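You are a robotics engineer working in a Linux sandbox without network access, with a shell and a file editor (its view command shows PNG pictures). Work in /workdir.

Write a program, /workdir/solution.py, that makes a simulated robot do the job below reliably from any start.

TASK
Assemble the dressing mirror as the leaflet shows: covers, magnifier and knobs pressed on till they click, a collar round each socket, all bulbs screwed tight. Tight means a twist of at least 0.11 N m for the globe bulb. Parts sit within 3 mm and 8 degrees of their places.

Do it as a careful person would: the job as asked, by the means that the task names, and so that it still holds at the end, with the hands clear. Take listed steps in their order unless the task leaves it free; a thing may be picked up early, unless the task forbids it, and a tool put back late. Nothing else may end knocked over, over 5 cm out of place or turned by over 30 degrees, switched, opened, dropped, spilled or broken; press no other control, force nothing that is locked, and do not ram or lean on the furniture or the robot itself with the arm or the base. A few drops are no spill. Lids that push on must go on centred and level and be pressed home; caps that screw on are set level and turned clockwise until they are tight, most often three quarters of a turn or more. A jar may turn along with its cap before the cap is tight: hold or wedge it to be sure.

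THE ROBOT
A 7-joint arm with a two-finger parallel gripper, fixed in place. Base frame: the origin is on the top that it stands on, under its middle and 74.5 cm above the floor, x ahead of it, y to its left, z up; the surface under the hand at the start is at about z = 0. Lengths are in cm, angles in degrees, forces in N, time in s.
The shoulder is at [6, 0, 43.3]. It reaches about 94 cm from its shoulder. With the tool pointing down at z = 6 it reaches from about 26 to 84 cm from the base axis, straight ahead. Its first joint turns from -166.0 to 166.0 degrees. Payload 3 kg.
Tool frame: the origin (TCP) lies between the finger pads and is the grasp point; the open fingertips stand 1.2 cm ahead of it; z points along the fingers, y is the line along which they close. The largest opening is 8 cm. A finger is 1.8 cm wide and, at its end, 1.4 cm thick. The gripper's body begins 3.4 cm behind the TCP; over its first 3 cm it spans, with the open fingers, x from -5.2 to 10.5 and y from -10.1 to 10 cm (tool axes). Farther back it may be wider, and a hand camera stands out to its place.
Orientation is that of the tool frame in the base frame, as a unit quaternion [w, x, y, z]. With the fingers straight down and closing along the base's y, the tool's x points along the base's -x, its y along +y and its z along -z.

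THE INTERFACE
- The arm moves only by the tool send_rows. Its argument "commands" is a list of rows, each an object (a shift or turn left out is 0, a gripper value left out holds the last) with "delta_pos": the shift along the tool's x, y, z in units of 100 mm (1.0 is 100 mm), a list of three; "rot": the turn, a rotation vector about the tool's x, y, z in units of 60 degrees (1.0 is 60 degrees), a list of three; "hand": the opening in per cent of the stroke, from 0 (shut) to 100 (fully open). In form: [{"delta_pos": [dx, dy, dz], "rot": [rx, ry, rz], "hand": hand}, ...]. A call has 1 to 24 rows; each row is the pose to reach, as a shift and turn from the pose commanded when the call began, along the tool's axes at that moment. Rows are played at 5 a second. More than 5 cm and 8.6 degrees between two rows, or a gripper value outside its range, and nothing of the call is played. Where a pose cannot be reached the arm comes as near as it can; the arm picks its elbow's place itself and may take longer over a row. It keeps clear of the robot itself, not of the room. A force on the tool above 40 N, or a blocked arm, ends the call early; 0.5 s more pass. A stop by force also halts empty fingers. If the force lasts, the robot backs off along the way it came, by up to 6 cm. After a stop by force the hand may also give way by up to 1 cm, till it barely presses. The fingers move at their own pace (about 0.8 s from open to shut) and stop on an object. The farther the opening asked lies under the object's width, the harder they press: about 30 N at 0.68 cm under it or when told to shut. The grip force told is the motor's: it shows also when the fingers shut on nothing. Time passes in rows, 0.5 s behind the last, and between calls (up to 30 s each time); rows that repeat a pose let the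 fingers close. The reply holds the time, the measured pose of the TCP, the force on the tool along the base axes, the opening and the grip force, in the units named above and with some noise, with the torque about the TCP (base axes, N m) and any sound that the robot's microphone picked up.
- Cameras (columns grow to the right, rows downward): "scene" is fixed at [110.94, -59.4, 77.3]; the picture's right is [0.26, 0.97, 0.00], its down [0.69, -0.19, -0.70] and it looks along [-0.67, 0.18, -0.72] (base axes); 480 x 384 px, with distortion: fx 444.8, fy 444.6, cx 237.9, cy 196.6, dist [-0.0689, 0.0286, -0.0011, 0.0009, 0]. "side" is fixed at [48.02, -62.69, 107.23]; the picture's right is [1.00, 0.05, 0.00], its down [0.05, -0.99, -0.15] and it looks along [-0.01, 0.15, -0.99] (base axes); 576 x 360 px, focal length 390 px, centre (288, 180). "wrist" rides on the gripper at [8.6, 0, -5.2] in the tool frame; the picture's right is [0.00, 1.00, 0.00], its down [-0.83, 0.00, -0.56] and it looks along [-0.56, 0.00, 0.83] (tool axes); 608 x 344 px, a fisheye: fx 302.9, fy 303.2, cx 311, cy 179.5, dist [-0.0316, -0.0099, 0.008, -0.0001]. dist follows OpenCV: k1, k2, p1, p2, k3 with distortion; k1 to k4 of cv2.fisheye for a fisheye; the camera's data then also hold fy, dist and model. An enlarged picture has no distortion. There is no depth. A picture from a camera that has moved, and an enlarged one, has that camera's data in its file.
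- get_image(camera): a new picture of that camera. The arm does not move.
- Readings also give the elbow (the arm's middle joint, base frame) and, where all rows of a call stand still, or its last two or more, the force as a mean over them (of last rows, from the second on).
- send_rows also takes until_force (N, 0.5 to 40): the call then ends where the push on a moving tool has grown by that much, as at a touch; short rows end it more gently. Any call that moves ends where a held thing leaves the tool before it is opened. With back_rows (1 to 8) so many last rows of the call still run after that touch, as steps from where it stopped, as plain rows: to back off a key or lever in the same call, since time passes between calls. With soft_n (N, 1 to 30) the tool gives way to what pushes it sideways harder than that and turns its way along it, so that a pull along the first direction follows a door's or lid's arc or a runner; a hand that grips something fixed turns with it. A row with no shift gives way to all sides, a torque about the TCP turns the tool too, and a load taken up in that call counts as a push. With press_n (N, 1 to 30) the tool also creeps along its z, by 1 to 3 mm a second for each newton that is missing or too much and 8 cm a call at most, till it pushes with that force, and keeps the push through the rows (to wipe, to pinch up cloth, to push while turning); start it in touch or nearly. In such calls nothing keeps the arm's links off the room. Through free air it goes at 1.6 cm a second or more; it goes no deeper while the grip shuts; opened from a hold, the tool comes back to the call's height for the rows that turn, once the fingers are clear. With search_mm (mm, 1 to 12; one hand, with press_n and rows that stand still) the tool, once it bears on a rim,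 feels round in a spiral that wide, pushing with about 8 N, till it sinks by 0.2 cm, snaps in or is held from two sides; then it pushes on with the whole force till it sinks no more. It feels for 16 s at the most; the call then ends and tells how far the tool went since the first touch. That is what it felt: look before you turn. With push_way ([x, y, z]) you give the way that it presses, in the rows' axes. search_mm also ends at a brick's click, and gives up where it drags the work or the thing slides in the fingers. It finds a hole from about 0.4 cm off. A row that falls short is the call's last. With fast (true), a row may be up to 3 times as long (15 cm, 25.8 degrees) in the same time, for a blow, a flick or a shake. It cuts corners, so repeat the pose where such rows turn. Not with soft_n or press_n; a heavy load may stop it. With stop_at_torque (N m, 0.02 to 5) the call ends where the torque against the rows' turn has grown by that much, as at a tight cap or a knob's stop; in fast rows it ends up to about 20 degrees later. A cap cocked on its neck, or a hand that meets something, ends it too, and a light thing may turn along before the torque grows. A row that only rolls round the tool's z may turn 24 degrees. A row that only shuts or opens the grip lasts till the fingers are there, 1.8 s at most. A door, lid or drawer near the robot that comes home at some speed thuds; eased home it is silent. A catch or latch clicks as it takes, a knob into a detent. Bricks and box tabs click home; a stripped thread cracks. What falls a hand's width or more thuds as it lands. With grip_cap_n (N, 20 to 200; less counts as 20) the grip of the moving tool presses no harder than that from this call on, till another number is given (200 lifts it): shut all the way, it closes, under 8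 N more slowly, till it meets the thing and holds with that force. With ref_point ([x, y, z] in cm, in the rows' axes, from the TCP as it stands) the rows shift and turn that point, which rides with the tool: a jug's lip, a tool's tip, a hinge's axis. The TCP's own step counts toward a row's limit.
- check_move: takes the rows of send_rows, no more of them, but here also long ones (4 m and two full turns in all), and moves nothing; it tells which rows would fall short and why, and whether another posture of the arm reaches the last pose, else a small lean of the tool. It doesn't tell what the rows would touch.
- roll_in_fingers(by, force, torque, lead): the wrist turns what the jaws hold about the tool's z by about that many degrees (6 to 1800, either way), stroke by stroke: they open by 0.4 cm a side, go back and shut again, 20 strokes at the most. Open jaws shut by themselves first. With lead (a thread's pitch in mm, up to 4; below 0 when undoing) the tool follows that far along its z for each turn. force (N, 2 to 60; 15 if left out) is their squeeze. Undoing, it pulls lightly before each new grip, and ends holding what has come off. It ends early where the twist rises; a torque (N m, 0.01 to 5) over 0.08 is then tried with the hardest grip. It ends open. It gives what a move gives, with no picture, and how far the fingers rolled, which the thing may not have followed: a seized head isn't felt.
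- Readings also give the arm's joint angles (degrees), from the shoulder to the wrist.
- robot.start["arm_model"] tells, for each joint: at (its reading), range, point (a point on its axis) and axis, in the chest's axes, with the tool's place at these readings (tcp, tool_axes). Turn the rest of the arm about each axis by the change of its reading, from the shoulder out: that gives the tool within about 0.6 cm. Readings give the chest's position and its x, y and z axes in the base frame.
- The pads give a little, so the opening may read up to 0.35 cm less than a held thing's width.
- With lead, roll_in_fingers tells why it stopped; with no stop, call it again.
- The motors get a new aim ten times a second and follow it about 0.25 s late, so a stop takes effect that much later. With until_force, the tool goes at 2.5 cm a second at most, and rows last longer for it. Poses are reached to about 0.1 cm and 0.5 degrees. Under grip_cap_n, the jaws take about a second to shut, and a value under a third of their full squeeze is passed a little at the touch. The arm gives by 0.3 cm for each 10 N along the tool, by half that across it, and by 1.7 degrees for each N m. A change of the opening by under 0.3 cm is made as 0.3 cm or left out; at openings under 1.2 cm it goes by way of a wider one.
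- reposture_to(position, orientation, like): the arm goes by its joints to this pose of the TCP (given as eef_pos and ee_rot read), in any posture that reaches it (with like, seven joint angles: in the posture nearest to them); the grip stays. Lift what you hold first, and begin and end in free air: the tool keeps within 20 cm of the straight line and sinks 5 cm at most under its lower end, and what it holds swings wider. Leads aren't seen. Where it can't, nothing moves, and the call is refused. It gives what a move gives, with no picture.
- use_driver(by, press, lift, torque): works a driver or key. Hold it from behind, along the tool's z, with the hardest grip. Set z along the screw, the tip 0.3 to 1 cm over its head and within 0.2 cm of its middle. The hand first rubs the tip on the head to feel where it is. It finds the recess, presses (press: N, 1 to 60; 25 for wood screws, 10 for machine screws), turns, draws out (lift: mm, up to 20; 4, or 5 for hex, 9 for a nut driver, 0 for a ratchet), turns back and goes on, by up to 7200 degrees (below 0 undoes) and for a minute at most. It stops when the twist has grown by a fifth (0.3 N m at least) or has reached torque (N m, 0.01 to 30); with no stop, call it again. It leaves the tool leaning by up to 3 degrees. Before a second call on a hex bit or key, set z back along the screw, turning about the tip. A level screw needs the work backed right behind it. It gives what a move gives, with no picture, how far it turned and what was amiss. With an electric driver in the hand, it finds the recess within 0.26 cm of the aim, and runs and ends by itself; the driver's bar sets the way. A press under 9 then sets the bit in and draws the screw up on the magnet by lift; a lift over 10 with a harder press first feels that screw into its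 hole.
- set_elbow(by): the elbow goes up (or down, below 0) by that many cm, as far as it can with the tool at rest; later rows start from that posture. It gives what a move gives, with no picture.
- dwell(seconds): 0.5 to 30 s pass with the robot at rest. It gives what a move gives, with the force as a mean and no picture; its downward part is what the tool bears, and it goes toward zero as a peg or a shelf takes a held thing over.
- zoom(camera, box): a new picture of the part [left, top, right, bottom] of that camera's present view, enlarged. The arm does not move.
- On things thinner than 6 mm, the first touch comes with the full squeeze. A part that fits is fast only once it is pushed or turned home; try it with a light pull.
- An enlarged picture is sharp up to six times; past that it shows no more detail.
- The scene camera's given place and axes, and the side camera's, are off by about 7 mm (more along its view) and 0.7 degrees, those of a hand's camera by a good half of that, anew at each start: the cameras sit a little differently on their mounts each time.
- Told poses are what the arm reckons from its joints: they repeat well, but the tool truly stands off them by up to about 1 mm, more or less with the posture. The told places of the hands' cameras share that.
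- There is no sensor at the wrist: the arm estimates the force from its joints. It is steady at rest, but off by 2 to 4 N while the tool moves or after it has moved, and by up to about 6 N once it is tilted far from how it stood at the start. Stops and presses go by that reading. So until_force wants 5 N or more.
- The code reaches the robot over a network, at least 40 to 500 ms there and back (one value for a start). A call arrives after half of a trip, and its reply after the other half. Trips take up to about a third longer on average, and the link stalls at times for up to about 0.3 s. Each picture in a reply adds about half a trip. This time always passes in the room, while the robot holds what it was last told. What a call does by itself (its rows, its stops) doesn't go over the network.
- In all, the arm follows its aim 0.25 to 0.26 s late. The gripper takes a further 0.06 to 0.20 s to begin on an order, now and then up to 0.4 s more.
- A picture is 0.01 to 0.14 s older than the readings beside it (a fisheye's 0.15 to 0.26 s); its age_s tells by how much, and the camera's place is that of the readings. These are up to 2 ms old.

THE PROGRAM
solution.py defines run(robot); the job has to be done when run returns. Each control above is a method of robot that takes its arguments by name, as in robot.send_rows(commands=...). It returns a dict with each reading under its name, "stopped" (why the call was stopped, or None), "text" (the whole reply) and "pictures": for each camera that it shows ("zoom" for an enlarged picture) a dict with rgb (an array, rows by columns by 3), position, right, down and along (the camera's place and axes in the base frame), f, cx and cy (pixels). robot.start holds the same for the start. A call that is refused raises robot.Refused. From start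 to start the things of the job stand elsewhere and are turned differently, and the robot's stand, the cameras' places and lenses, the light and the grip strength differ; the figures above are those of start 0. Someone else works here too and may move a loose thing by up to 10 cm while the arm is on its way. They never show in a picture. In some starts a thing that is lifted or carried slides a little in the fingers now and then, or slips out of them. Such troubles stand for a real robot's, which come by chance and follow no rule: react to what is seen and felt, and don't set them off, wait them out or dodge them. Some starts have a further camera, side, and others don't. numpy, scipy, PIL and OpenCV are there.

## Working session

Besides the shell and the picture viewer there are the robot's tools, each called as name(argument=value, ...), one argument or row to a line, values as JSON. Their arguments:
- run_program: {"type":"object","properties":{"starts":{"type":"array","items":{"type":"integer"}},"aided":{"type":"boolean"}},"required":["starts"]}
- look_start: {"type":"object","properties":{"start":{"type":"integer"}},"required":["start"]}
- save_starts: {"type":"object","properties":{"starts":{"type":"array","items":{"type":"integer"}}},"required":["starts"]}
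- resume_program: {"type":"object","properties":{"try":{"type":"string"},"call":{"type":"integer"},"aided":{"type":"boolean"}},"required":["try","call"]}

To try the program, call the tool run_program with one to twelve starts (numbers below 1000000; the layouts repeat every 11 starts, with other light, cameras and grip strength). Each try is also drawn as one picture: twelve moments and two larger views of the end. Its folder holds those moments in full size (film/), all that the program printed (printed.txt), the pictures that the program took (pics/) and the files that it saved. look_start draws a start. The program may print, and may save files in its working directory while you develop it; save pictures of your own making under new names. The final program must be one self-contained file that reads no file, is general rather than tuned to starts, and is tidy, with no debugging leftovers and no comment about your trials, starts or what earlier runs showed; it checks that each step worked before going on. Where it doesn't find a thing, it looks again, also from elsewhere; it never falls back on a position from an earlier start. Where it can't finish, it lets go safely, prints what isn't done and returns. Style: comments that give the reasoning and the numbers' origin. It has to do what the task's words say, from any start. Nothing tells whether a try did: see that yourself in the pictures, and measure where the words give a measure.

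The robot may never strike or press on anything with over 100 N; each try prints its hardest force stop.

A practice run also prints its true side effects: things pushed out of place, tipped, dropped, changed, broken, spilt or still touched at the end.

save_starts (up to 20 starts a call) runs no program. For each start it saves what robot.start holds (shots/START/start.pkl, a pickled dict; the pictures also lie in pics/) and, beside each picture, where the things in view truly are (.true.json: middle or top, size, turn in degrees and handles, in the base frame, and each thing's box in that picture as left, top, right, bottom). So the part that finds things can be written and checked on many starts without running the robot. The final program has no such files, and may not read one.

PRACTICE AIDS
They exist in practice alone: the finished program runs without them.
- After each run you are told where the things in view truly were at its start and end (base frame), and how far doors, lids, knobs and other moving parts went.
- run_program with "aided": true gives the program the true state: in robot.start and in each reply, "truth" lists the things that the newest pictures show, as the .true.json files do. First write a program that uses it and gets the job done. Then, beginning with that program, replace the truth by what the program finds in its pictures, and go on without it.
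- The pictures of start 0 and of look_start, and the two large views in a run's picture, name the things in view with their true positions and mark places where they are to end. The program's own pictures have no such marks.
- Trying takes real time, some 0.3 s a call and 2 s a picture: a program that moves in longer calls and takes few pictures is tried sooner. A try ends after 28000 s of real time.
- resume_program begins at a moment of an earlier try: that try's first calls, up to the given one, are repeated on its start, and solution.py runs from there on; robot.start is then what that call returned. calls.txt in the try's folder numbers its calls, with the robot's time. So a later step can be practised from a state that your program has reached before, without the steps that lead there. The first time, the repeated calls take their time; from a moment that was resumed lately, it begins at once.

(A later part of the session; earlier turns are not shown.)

View /workdir/runs/013_start6/film.png

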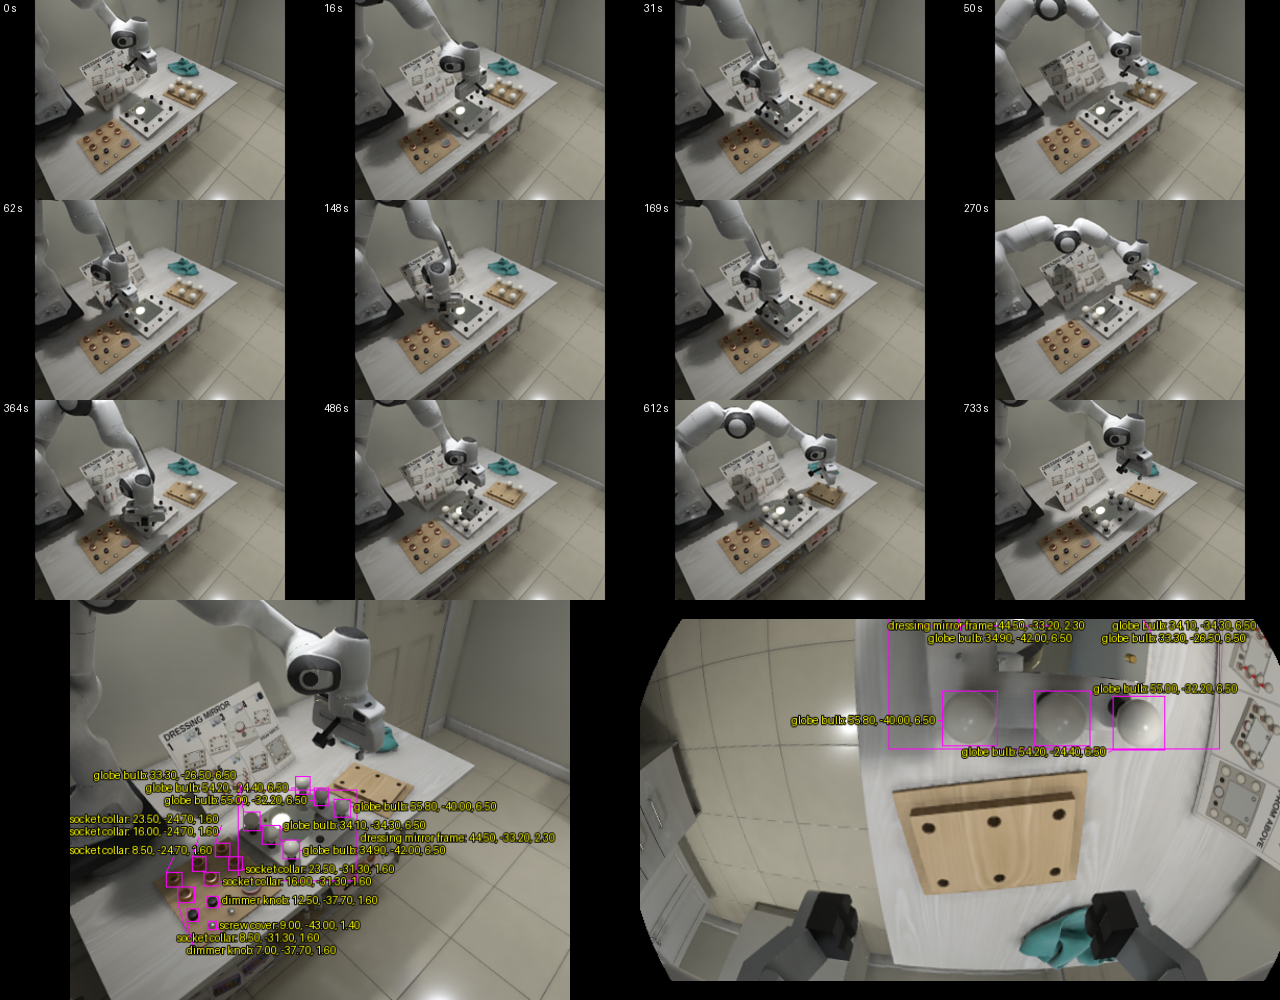

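```bash
cd /workdir && ls && cat build.sh && wc -l src/*.py dev/*.py && cat src/a_head.py src/b_parts.py src/c_arm.py
```

```text
build.sh
dev
mont.py
pics
runs
shots
solution.py
src
start0
#!/bin/bash
# usage: build.sh [extra dev files]
cd /workdir && cat src/*.py "$@" > solution.py && python3 -c "import ast;ast.parse(open('solution.py').read())" && wc -l solution.py
   48 src/a_head.py
   69 src/b_parts.py
  163 src/c_arm.py
   75 src/d_cam.py
  127 src/e_see.py
  155 src/f_room.py
  406 src/g_job.py
   86 dev/base.py
   84 dev/base2.py
   35 dev/collect.py
   57 dev/log.py
   12 dev/m1.py
   31 dev/m2.py
   22 dev/m3.py
   10 dev/m4.py
   10 dev/m5.py
    2 dev/nobulb.py
    2 dev/onlybulb.py
   23 dev/t0.py
   11 dev/t1.py
   21 dev/t2.py
   16 dev/t3.py
   21 dev/t4.py
   21 dev/t5.py
   30 dev/t6.py
   13 dev/t7.py
    5 dev/t8.py
   11 dev/t9.py
    6 dev/v1.py
   10 dev/v2.py
   70 dev/vis0.py
 1652 total
"""Assembles the dressing mirror in the leaflet's order: covers, magnifier, knobs, collars, bulbs.

Lengths are in cm, angles in degrees, forces in N. Every part is a turned shape of known size, so it is
found by laying its outline over the pictures. The frame's six sockets also calibrate the hand camera.
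"""
import math
from dataclasses import dataclass

import cv2
import numpy as np
from scipy.optimize import least_squares
from scipy.spatial.transform import Rotation

UP = np.array([0.0, 0.0, 1.0])


class Trouble(Exception):
    """A step did not work out."""


def vec(*values):
    return np.array(values, float)


def unit(vectors):
    return vectors / np.maximum(np.linalg.norm(vectors, axis=-1, keepdims=True), 1e-9)


def rot(axis, degrees):
    return Rotation.from_euler(axis, degrees, degrees=True).as_matrix()


def heading(degrees):
    return rot("z", degrees)[:, 0]


def wrap(degrees, middle=0.0):
    return (degrees - middle + 180.0) % 360.0 - 180.0 + middle


def at_height(point, z):
    return vec(point[0], point[1], z)


def apart(a, b):
    """Distance as seen from above."""
    return math.hypot(a[0] - b[0], a[1] - b[1])



# ------------------------------------------------------------------------------------------ the parts
# All sizes are measured on hand-camera pictures of the kit.

# Weights on the logarithms of red, green and blue. Those that sum to zero are blind to shadows.
DARK = ((-0.33, -0.33, -0.33),)
RED = ((2.0, -2.0, 0.0),)
PINK = ((1.0, -2.0, 1.0),)
YELLOW = ((2.0, 0.0, -2.0),)
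ANY_COLOUR = ((0.6, 0.6, 0.6), (3.0, 0.0, -3.0))


@dataclass(frozen=True)
class Contour:
    """The outline of a turned shape, given as rings (height over the foot, radius)."""
    rings: tuple
    tint: tuple
    sign: int = 1           # 1: the inside has more of the tint, -1: less, 0: either


class Kind:
    """A shape to look for: its outline first, then any rim inside it."""

    def __init__(self, name, *contours):
        self.name, self.contours = name, contours
        heights, radii = zip(*contours[0].rings)
        self.height, self.middle, self.radius = heights[-1], (heights[0] + heights[-1]) / 2, max(radii)

    def on_glass(self):
        """The shape together with its mirror image."""
        first = self.contours[0]
        rings = tuple((-height, radius) for height, radius in first.rings[::-1]) + first.rings
        return Kind(self.name, Contour(rings, first.tint, first.sign), *self.contours[1:])


GLOBE, GLOBE_HEIGHT = 2.25, 5.05        # a bulb's radius, and its middle over its foot
GLOBE_RINGS = tuple((GLOBE_HEIGHT + GLOBE * math.sin(a), GLOBE * math.cos(a)) for a in np.radians(range(-60, 91, 10)))

COVER = Kind("cover", Contour(((0.0, 0.9), (0.7, 0.9), (1.1, 0.82), (1.2, 0.66)), ANY_COLOUR, 0))
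MAGNIFIER = Kind("magnifier", Contour(((0.0, 2.6), (1.15, 2.6), (1.3, 2.52)), PINK), Contour(((1.3, 2.3),), PINK, -1))
KNOB = Kind("knob", Contour(((0.0, 1.2), (1.35, 1.2), (1.5, 1.12)), DARK))
COLLAR = Kind("collar", Contour(((0.0, 1.8), (1.35, 1.8), (1.6, 1.66)), RED), Contour(((1.6, 1.3),), ANY_COLOUR, 0))
BULB = Kind("bulb", Contour(GLOBE_RINGS, ANY_COLOUR, 0))
BARE_BULB = Kind("bulb", *BULB.contours, Contour(((0.0, 0.6), (1.4, 0.7)), ANY_COLOUR, 0))      # its thread shows
SOCKET = Kind("socket", Contour(((0.0, 1.1), (1.65, 1.1), (1.8, 0.95)), DARK))
MOUTH = Kind("socket's mouth", Contour(((1.75, 0.8),), YELLOW))
BOSS = Kind("boss", Contour(((0.0, 1.2), (0.6, 1.2)), DARK))
STUD = Kind("stud", Contour(((0.42, 0.45), (0.5, 0.37)), YELLOW)).on_glass()
SHAFT = Kind("shaft", Contour(((0.0, 0.3), (0.9, 0.3)), ANY_COLOUR, 0))

TABLE_TOP, BOARD_TOP, TRAY_TOP, FRAME_TOP, GLASS_TOP = 0.0, 0.8, 2.6, 2.8, 3.2

# Where the parts' feet belong, from the frame's middle; its y points from the boss to the studs.
STUDS = ((-5.0, 8.6, GLASS_TOP), (5.0, 8.6, GLASS_TOP))
BOSSES = ((0.0, -8.6, FRAME_TOP),)
SHAFTS = ((-5.8, -8.6, FRAME_TOP), (5.8, -8.6, FRAME_TOP))
SOCKETS = tuple((x, y, FRAME_TOP) for x in (-10.5, 10.5) for y in (7.8, 0.0, -7.8))

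# The leaflet's order: each kind of part, what it goes onto, and where.
STEPS = {COVER: (STUD, STUDS), MAGNIFIER: (BOSS, BOSSES), KNOB: (SHAFT, SHAFTS),
         COLLAR: (SOCKET, SOCKETS[::-1]), BULB: (SOCKET, SOCKETS)}


@dataclass(eq=False)
class Part:
    kind: Kind
    foot: np.ndarray
    fit: float = 1.0        # how well its outline matched

# ------------------------------------------------------------------------------------------ the arm

SHOULDER = vec(6.0, 0.0, 43.3)
FINGERTIP = 1.2             # the fingertips stand this far ahead of the TCP
FULL_OPENING = 8.0


def bearing(point):
    return math.degrees(math.atan2(point[1] - SHOULDER[1], point[0] - SHOULDER[0]))


def tool_axes(yaw, lean=0.0):
    """Fingers down, the camera looking towards `yaw`; `lean` tips the fingers that way as well."""
    return rot("z", yaw) @ rot("y", -lean) @ np.diag([-1.0, 1.0, -1.0])


def last_joint(point, yaw):
    """Joint 7 with the elbow upright; its range is -209 to 119, so -45 is its middle."""
    return wrap(bearing(point) - yaw, -45.0)


@dataclass
class Pose:
    point: np.ndarray
    yaw: float
    lean: float = 0.0

    @property
    def axes(self):
        return tool_axes(self.yaw, self.lean)

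    def at(self, point):
        return Pose(np.array(point, float), self.yaw, self.lean)

    def shifted(self, by):
        return self.at(self.point + by)

    def raised_to(self, z):
        return self.at(at_height(self.point, z))


def between(start, end, step, arc=False):
    """Poses from `start` to `end`, within a row's limits, turning the way that joint 7 has room for.

    With `arc` the way bends round the shoulder instead of cutting across the stand.
    """
    swing = wrap(bearing(end.point) - bearing(start.point))
    turn = swing - (last_joint(end.point, end.yaw) - last_joint(start.point, start.yaw))
    radii = apart(start.point, SHOULDER), apart(end.point, SHOULDER)
    length = np.linalg.norm(end.point - start.point)
    if arc:
        length = math.hypot(length, math.radians(swing) * max(radii) / 2)
    count = max(1, math.ceil(length / step), math.ceil(math.hypot(turn, end.lean - start.lean) / 8.0))
    poses = []
    for share in np.arange(1, count + 1) / count:
        point = start.point + share * (end.point - start.point)
        if arc:
            out = heading(bearing(start.point) + share * swing) * (radii[0] + share * (radii[1] - radii[0]))
            point = at_height(SHOULDER + out, point[2])
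        poses.append(Pose(point, start.yaw + share * turn, start.lean + share * (end.lean - start.lean)))
    return poses


class Arm:
    """Moves in the base frame. Rows count from the commanded pose, which is not told, so it is tracked here."""

    # Variances of a pose in cm and radians: how closely the arm comes to rest at it, and how little it may be known.
    AT_REST = np.diag([0.05 ** 2] * 3 + [0.004 ** 2] * 3)
    UNKNOWN = np.diag([1.0] * 3 + [0.01 ** 2] * 3)
    GIVE = 0.03                     # cm for each newton along the tool

    def __init__(self, robot):
        self.robot = robot
        self.snapped = False        # whether a snap was heard since this was last cleared
        self.read(robot.start)
        self.adopt()

    def read(self, reply):
        self.point = np.array(reply["eef_pos"], float)
        w, x, y, z = reply["ee_rot"]
        self.axes = Rotation.from_quat([x, y, z, w]).as_matrix()
        self.width = reply["width"]
        self.snapped |= "snap" in str(reply.get("heard"))
        return reply

    def adopt(self):
        """The robot has chosen the commanded pose itself: start again from the measured one."""
        yaw = math.degrees(math.atan2(-self.axes[0, 1], self.axes[1, 1]))
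        lean = math.degrees(math.atan2(self.axes[:, 2] @ heading(yaw), -self.axes[2, 2]))
        self.aim, self.aim_axes, self.doubt = Pose(self.point.copy(), yaw, lean), self.axes.copy(), self.UNKNOWN

    def advance(self, pose):
        """Any error in the commanded axes has bent the way to this pose."""
        spread = np.eye(6)
        spread[:3, 3:] = np.cross(pose.point - self.aim.point, np.eye(3))
        self.aim, self.aim_axes, self.doubt = pose, pose.axes, spread @ self.doubt @ spread.T

    def settle(self):
        """Where the tool rests in free air tells where it is commanded to be: a Kalman filter's update."""
        gain = self.doubt @ np.linalg.inv(self.doubt + self.AT_REST)
        turn = Rotation.from_matrix(self.axes @ self.aim_axes.T).as_rotvec()
        change = gain @ np.concatenate([self.point - self.aim.point, turn])
        self.aim = self.aim.shifted(change[:3])
        self.aim_axes = Rotation.from_rotvec(change[3:]).as_matrix() @ self.aim_axes
        self.doubt = self.doubt - gain @ self.doubt + 0.01 * self.AT_REST

    def rows(self, poses, opening=None):
        rows = []
        for pose in poses:
            row = {"delta_pos": (self.aim_axes.T @ (pose.point - self.aim.point) / 10.0).tolist(),
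                   "rot": (Rotation.from_matrix(self.aim_axes.T @ pose.axes).as_rotvec(degrees=True) / 60.0).tolist()}
            if opening is not None:
                row["hand"] = 100.0 * min(opening / FULL_OPENING, 1.0)
            rows.append(row)
        return rows

    def reaches(self, *poses):
        return "fall short" not in self.robot.check_move(commands=self.rows(poses))["text"]

    def play(self, poses, opening=None, **options):
        """Plays poses; returns "" when they all ran, else "touch", "short" or "stop"."""
        for first in range(0, len(poses), 24):
            part, origin = poses[first:first + 24], self.aim.point
            reply = self.read(self.robot.send_rows(commands=self.rows(part, opening), **options))
            why = reply["stopped"] or ""
            if "as much as was asked" in why and "row's line" in why:
                line = unit(part[-1].point - origin)
                self.advance(part[-1].at(origin + line * ((self.point - origin) @ line)))
                self.doubt[:3, :3] += np.outer(line, line)
                return "touch"
            if why or "out of reach" in reply["text"]:
                self.adopt()
                return "stop" if why else "short"
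            self.advance(part[-1])
        return ""

    def go(self, poses, opening=None):
        """A move through free air."""
        ended = self.play(poses + poses[-1:], opening)
        if not ended:
            self.settle()
        return ended

    def move(self, pose, opening=None, step=4.0):
        return self.go(between(self.aim, pose, step), opening)

    def creep(self, pose, step=0.3, force=7.0):
        """A slow move that ends at a touch; the force reading is off by up to 4 N while the arm moves."""
        return self.play(between(self.aim, pose, step) + [pose], until_force=force)

    def press(self, force, **options):
        """Pushes straight down for about a second. The commanded pose then lies deeper by the arm's give."""
        down = (self.aim_axes.T @ -UP).tolist()
        reply = self.read(self.robot.send_rows(commands=[{}] * 6, press_n=force, push_way=down, **options))
        if reply["stopped"] or options:
            self.adopt()
        else:
            self.advance(self.aim.at(self.point - self.GIVE * force * UP))
            self.doubt[:3, :3] += np.eye(3)

    def set_opening(self, opening, **options):
        self.read(self.robot.send_rows(commands=[{"hand": 100.0 * min(opening / FULL_OPENING, 1.0)}], **options))
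```

```bash
cd /workdir && cat src/d_cam.py src/e_see.py src/f_room.py
```

```text
# ------------------------------------------------------------------------------------------ pictures

def project(picture, points):
    """Pixels (counted from the picture's corner) of base-frame points."""
    rel = np.asarray(points, float) - picture["position"]
    x, y, z = rel @ picture["right"], rel @ picture["down"], rel @ picture["along"]
    k = picture.get("dist")
    if picture.get("model") == "fisheye":
        radius = np.hypot(x, y) + 1e-9
        angle = np.minimum(np.arctan2(radius, z), 1.6)
        scale = angle * (1 + k[0] * angle ** 2 + k[1] * angle ** 4 + k[2] * angle ** 6 + k[3] * angle ** 8) / radius
        a, b = x * scale, y * scale
    else:
        a, b = x / np.maximum(z, 1e-2), y / np.maximum(z, 1e-2)
        if k is not None:
            square = np.minimum(a * a + b * b, 1.0)
            scale = 1 + k[0] * square + k[1] * square ** 2 + k[4] * square ** 3
            a, b = (a * scale + 2 * k[2] * a * b + k[3] * (square + 2 * a * a),
                    b * scale + 2 * k[3] * a * b + k[2] * (square + 2 * b * b))
    return np.stack([picture["cx"] + picture["f"] * a, picture["cy"] + picture.get("fy", picture["f"]) * b], -1)


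def in_view(picture, points):
    pixels = project(picture, points)
    return ((pixels > 0) & (pixels < picture["rgb"].shape[1::-1])).all(-1)


def camera_axes(picture):
    return np.stack([picture["right"], picture["down"], picture["along"]], 1)


def placed(picture, position, axes):
    return dict(picture, position=position, right=axes[:, 0], down=axes[:, 1], along=axes[:, 2])


def corrected(picture, error):
    """The picture with its camera shifted by error[:3] and turned by error[3:], in the camera's own axes."""
    axes = camera_axes(picture)
    turn = Rotation.from_rotvec(error[3:], degrees=True).as_matrix()
    return placed(picture, picture["position"] + axes @ error[:3], axes @ turn)


def box_corners(low, high):
    return np.array([[x, y, z] for x in (low[0], high[0]) for y in (low[1], high[1]) for z in (low[2], high[2])])


def ball_corners(middle, radius):
    return middle + radius * np.vstack([np.eye(3), -np.eye(3), box_corners([-0.6] * 3, [0.6] * 3)])


class Eyes:
    """The hand camera. Its enlarged pictures are sharper than the plain ones and free of distortion."""

    def __init__(self, robot, arm):
        self.robot, self.arm = robot, arm
        self.lens = robot.start["pictures"]["wrist"]
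        self.mount = arm.axes.T @ (self.lens["position"] - arm.point), arm.axes.T @ camera_axes(self.lens)
        self.error = np.zeros(6)        # how the camera truly sits, against what is told

    def view(self):
        """The camera's data for the plain picture that it would take now."""
        arm = self.arm
        return corrected(placed(self.lens, arm.point + arm.axes @ self.mount[0], arm.axes @ self.mount[1]), self.error)

    def told(self, points):
        """A picture that holds the points, as far as the camera sees them, with the camera's told place."""
        size = np.array(self.lens["rgb"].shape[1::-1])
        pixels = project(self.view(), points)
        low = np.clip(pixels.min(0), 0, size - 30).astype(int)
        high = np.clip(pixels.max(0), low + 30, size).astype(int)
        return dict(self.robot.zoom(camera="wrist", box=[*low.tolist(), *high.tolist()])["pictures"]["zoom"])

    def look(self, points):
        return corrected(self.told(points), self.error)


# ------------------------------------------------------------------------------------------ outlines

FAINT = 0.1         # a step in the tint's logarithm that counts as half an edge; grain stays well under it


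def outline(picture, rings, feet, axes, count):
    """For a turned shape at each of `feet`: `count` pixels round its outline, and the outward normals there."""
    heights, radii = np.array(rings, np.float32).T
    middle, axes = heights.mean(), axes.astype(np.float32).reshape(-1, 1, 3)
    rays = (feet[:, None] + middle * axes - picture["position"]).astype(np.float32)
    distance = np.linalg.norm(rays, axis=-1, keepdims=True)
    rays /= distance
    right = unit(np.cross(picture["down"].astype(np.float32), rays))
    angles = (np.arange(count, dtype=np.float32)[:, None] + 0.5) * 2 * np.pi / count
    square = np.cos(angles) * right + np.sin(angles) * np.cross(rays, right)

    def extents(normals):
        along = (normals * axes).sum(-1, keepdims=True)
        return along, (heights - middle) * along + radii * np.sqrt(np.maximum(1 - along ** 2, 0))

    # Each outline point is where a plane through the camera touches the shape.
    normals = unit(square - rays * extents(square)[1].max(-1, keepdims=True) / distance)
    along, extent = extents(normals)
    ring = extent.argmax(-1)[..., None]
    points = feet[:, None] + heights[ring] * axes + radii[ring] * unit(normals - along * axes)
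    return project(picture, points), unit(normals @ camera_axes(picture)[:, :2].astype(np.float32))


def edges(picture, tint, blur):
    """The tint's gradients, scaled so that a clear edge counts nearly 1 on its crest whatever its contrast."""
    known = picture.setdefault("edges", {})
    if (tint, blur) not in known:
        logs = np.log(picture["rgb"].astype(np.float32) + 5.0) @ np.array(tint, np.float32).T
        logs = cv2.GaussianBlur(logs, (0, 0), blur) * (blur * math.sqrt(2 * math.pi) / 8)
        steps = np.dstack([cv2.Sobel(logs, -1, 1, 0), cv2.Sobel(logs, -1, 0, 1)])
        reach = 2 * round(2 * blur) + 1
        crest = cv2.dilate(np.linalg.norm(steps, axis=2), np.ones((reach, reach), np.uint8))
        known[tint, blur] = steps / (crest[..., None] + FAINT)
    return known[tint, blur]


def match(picture, kind, feet, blur, axes=UP, count=48):
    """How well the kind's outlines lie on the picture's edges at each of `feet`, up to 1; `blur` is in cm."""
    scale = picture["f"] / max((feet.mean(0) - picture["position"]) @ picture["along"], 5.0)
    blur = max(round(2 * blur * scale) / 2, 1.0)
    total = 0.0
    for contour in kind.contours:
        pixels, normals = outline(picture, contour.rings, feet, axes, count)
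        steps = cv2.remap(edges(picture, contour.tint, blur), (pixels - 0.5).astype(np.float32), None, cv2.INTER_LINEAR)
        dx, dy = np.split(steps, 2, axis=-1)
        nx, ny = normals[..., :1], normals[..., 1:]
        across, along = dx * nx + dy * ny, np.linalg.norm(dx * ny - dy * nx, axis=-1)
        across = -contour.sign * across[..., 0] if contour.sign else np.linalg.norm(across, axis=-1)
        total += (across - along).mean(1)
    return total / len(kind.contours)


def grid(middle, half, step, yaw=0.0):
    count = math.ceil(half / step - 1e-6)
    x, y = np.meshgrid(*[step * np.arange(-count, count + 1)] * 2)
    return middle + np.stack([x, y, np.zeros_like(x)], -1) @ rot("z", yaw).T


def fit_map(picture, kind, feet, blur):
    """`match` over a large grid, piece by piece and only where the picture shows something."""
    flat = feet.reshape(-1, 3)
    fits = np.zeros(len(flat), np.float32)
    shown = np.flatnonzero(in_view(picture, flat + kind.middle * UP))
    for first in range(0, len(shown), 6000):
        some = shown[first:first + 6000]
        fits[some] = match(picture, kind, flat[some], blur, count=20)
    return fits.reshape(feet.shape[:2])


def locate(picture, kind, near, half):
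    """The upright part of that kind that fits best within `half` of the foot `near`, at its height."""
    for step, blur in ((0.12, 0.1), (0.04, 0.04), (0.0125, 0.02)):
        feet = grid(near, half, step).reshape(-1, 3)
        fits = match(picture, kind, feet, blur)
        near, half = feet[fits.argmax()], 2 * step
    return Part(kind, near, float(fits.max()))


def candidates(picture, kind, feet):
    """The upright parts of that kind that the picture seems to show on a grid of feet 0.2 cm apart."""
    fits = fit_map(picture, kind, feet, 0.1)
    peaks = (fits == cv2.dilate(fits, np.ones((9, 9), np.uint8))) & (fits > 0.2)
    parts = [locate(picture, kind, foot, 0.2) for foot in feet[peaks][np.argsort(-fits[peaks])[:10]]]
    return [part for part in parts if part.fit > 0.28 and right_colour(picture, part)]


def refine(picture, kind, poses, spread, leash=0.02):
    """The numbers, within about `spread` of zero, whose `poses` (feet and axes) fit best, and that fit.

    One picture tells depth only by size, so `leash` keeps near zero whatever the picture leaves open.
    """
    random, best = np.random.default_rng(0), np.zeros(len(spread))
    for share, blur in ((0.6, 0.12), (0.3, 0.08), (0.15, 0.05), (0.08, 0.03), (0.04, 0.02), (0.02, 0.02)):
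        tries = np.vstack([best, best + share * spread * random.normal(size=(2500, len(spread)))])
        feet, axes = poses(tries)
        fits = match(picture, kind, feet, blur, axes)
        winner = np.argmax(fits - leash * np.linalg.norm(tries / spread, axis=1))
        best = tries[winner]
    return best, float(fits[winner])


def right_colour(picture, part):
    """Whether the top of a part is as it should be; collars and the magnifier are matched by colour anyway."""
    if part.kind in (COLLAR, MAGNIFIER):
        return True
    top = part.foot + (part.kind.height - 0.15) * UP
    size = 2 * round(0.75 * picture["f"] / np.linalg.norm(top - picture["position"])) + 1
    patch = cv2.getRectSubPix(picture["rgb"], (size, size), project(picture, top).tolist()).reshape(-1, 3) + 5.0
    red, green, blue = np.median(patch, axis=0)
    # Wood, brass and cloth are over 0.5 from grey in log(red / blue); a camera's colour cast is about 0.1.
    # Chrome also glints with the lamps.
    return abs(math.log(red / blue)) < 0.4 and (part.kind is not COVER or patch[:, 1].max() > 1.3 * green + 40.0)


def hides(picture, one, other):
    """Whether the two parts cover much the same spot of the picture."""
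    first, second = (unit(part.foot + part.kind.middle * UP - picture["position"])
                     for part in (one, other))
    gap = np.linalg.norm(first - second) * np.linalg.norm(one.foot - picture["position"])
    return gap < 0.8 * (one.kind.radius + other.kind.radius)


# ------------------------------------------------------------------------------------------ the frame

class Frame:
    """Where the mirror's frame lies, and what is fitted to it."""

    HALF = vec(13.5, 11.75)

    def __init__(self, place=(0.0, 0.0, 0.0)):
        self.place = np.array(place, float)     # x, y and yaw
        self.fitted = set()                     # pairs of a kind and a seat

    @property
    def yaw(self):
        return self.place[2]

    def point(self, local):
        return at_height(self.place, 0.0) + np.asarray(local, float) @ rot("z", self.yaw).T

    def local(self, points):
        return (points - at_height(self.place, 0.0)) @ rot("z", self.yaw)

    def top(self, points, margin=0.0):
        """The height of the frame or its glass under the points; 0 beside it."""
        local = self.local(points)[..., :2]
        on_frame = (np.abs(local) < self.HALF + margin).all(-1)
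        on_glass = (np.abs(local - (0.0, 3.0)) < vec(7.5, 8.0) + margin).all(-1)
        return np.where(on_glass, GLASS_TOP, np.where(on_frame, FRAME_TOP, 0.0))

    def features(self):
        """Pairs of a kind and a seat for all that stands on the frame."""
        pegs = {(peg, seat) for peg, seats in STEPS.values() for seat in seats}
        return sorted(pegs | self.fitted, key=lambda feature: (feature[0].name, feature[1]))

    def landmarks(self):
        """The features that show the frame's place clearly. Collars sit loosely, so their sockets' mouths count."""
        marks = [(STUD, seat) for seat in STUDS if (COVER, seat) not in self.fitted]
        marks += [(MAGNIFIER if (MAGNIFIER, seat) in self.fitted else BOSS, seat) for seat in BOSSES]
        marks += [(KNOB, seat) for seat in SHAFTS if (KNOB, seat) in self.fitted]
        for seat in SOCKETS:
            marks.append((BULB if (BULB, seat) in self.fitted else MOUTH if (COLLAR, seat) in self.fitted else SOCKET, seat))
        return marks

    def search(self, picture, middle, half, step=0.4):
        """The place within `half` of `middle` at which the landmarks fit the picture best, and their mean fit."""
        marks = [(kind, seat) for kind, seat in self.landmarks() if kind is not STUD]
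        rim = math.ceil(15.0 / step)
        feet = grid(at_height(middle, FRAME_TOP), half + rim * step, step)
        size = len(feet) - 2 * rim
        maps = {kind: cv2.dilate(fit_map(picture, kind, feet, step / 2), np.ones((3, 3), np.uint8)) for kind, _ in marks}
        best = 0.0, self.place
        for yaw in range(0, 360, 2):
            shifts = np.round(np.array([seat for _, seat in marks]) @ rot("z", yaw).T / step).astype(int) + rim
            fits = sum(maps[kind][y:y + size, x:x + size] for (kind, _), (x, y, _) in zip(marks, shifts)) / len(marks)
            row, column = np.unravel_index(fits.argmax(), fits.shape)
            if fits[row, column] > best[0]:
                best = float(fits[row, column]), vec(*feet[rim + row, rim + column, :2], yaw)
        return best

    def adjust(self, pictures, error, half, calibrate=False):
        """Fits the frame's place, and with `calibrate` the camera's error, to the landmarks in told pictures.

        Returns the camera's error and the number of sightings that agree with the result.
        """
        sightings = []
        for told in pictures:
            picture = corrected(told, error)
            for kind, seat in self.landmarks():
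                middle = kind.middle * UP
                if in_view(picture, self.point(seat) + middle):
                    mark = locate(picture, kind, self.point(seat), half)
                    if mark.fit > 0.42:
                        sightings.append((told, seat + middle, project(picture, mark.foot + middle)))
        if len(sightings) < 2:
            return error, 0

        def misses(values):
            """In milliradians, which is about what a sighting is good to."""
            frame, camera = Frame(values[:3]), values[3:] if calibrate else error
            return np.array([(project(corrected(told, camera), frame.point(local)) - pixel) * 1000.0 / told["f"]
                             for told, local, pixel in sightings])

        def costs(values):
            # The camera's mount is good to about 0.4 cm and 0.4 degrees; the frame's yaw to about half a degree.
            return np.concatenate([misses(values).ravel(), values[3:] / 0.4, [(values[2] - self.yaw) / 0.5]])

        first = np.concatenate([self.place, error if calibrate else []])
        values = least_squares(costs, first, loss="soft_l1", f_scale=1.5).x
        agreeing = int((np.linalg.norm(misses(values), axis=1) < 8.0).sum())
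        if agreeing >= 2:
            self.place = values[:3]
        return (values[3:] if calibrate else error), agreeing


# ------------------------------------------------------------------------------------------ room to move

def sheet(x, y, z):
    """Points at most 0.8 cm apart on a rectangle; x and y are ranges."""
    xs, ys = (np.linspace(low, high, math.ceil((high - low) / 0.8) + 1) for low, high in (x, y))
    return np.array([[a, b, z] for a in xs for b in ys])


# The hand's underside in the tool's axes, as it shows in the mirror: its body, a box on one side and the camera
# on the other. The wrist above it only matters beside tall things.
HAND = np.vstack([sheet((-2.2, 2.2), (-10.1, 10.1), -3.4), sheet((-5.2, -2.2), (-1.6, 1.6), -3.4),
                  sheet((7.0, 10.5), (-1.4, 1.4), -4.4), sheet((-3.2, 3.2), (-10.1, 10.1), -5.0)[::3],
                  sheet((-9.0, 9.0), (-9.0, 9.0), -14.0)[::7]])


def hand_points(opening):
    """A finger is 1.4 cm thick at its tip and 2.7 cm at its root."""
    finger = np.vstack([sheet((-0.9, 0.9), (opening / 2, opening / 2 + thickness), z)
                        for thickness, z in ((1.4, FINGERTIP), (1.8, 0.0), (2.3, -1.2), (2.7, -2.4))])
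    return np.vstack([HAND, finger, finger * (1.0, -1.0, 1.0)])


class Room:
    """How high things stand around the frame."""

    def __init__(self, frame):
        self.frame = frame
        self.backdrop = Frame(frame.place)      # the leaflet stays where it is when the frame is moved
        self.loose = []                         # parts that are still to be fitted
        self.holes = []                         # where bulbs stand or stood in the tray

    def fixed(self):
        return [Part(kind, self.frame.point(seat)) for kind, seat in self.frame.features()]

    def ground(self, points):
        """The height at which a loose part would most likely stand."""
        return np.maximum(self.frame.top(points), BOARD_TOP)

    def heights(self, points, margin, without=None):
        """The top of what stands within `margin` of each point, leaving out what stands at `without`."""
        heights = self.frame.top(points, margin)
        for hole in self.holes:
            heights = np.maximum(heights, TRAY_TOP * (np.hypot(*(points - hole)[:, :2].T) < 6.0 + margin))
        for part in self.loose + self.fixed():
            if without is None or apart(part.foot, without) > 1.0:
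                out = np.maximum(np.hypot(*(points - part.foot)[:, :2].T) - margin, 0.0)
                top = part.foot[2] + part.kind.height
                if part.kind is BULB:
                    top = top - GLOBE + np.sqrt(np.maximum(GLOBE ** 2 - out ** 2, 0.0))
                heights = np.maximum(heights, top * (out < part.kind.radius))
        # The leaflet is 26 cm high and leans back by 30 degrees from about 8 cm behind the frame.
        x, y, _ = self.backdrop.local(points).T
        leaflet = np.clip((y + margin - Frame.HALF[1] - 7.5) * math.sqrt(3.0), 0.0, 27.0) * (np.abs(x) < 25.0) * (y < 42.0)
        stand = 10.0 * (points[:, 0] < 16.5 + margin) * (np.abs(points[:, 1] - 5.0) < 17.5 + margin)
        return np.maximum(heights, np.maximum(leaflet, stand))

    def clearance(self, pose, shape, margin, without=None):
        """By how much the points `shape`, which ride with the tool, stay above everything."""
        points = pose.point + shape @ pose.axes.T
        return float((points[:, 2] - self.heights(points, margin, without)).min())
```

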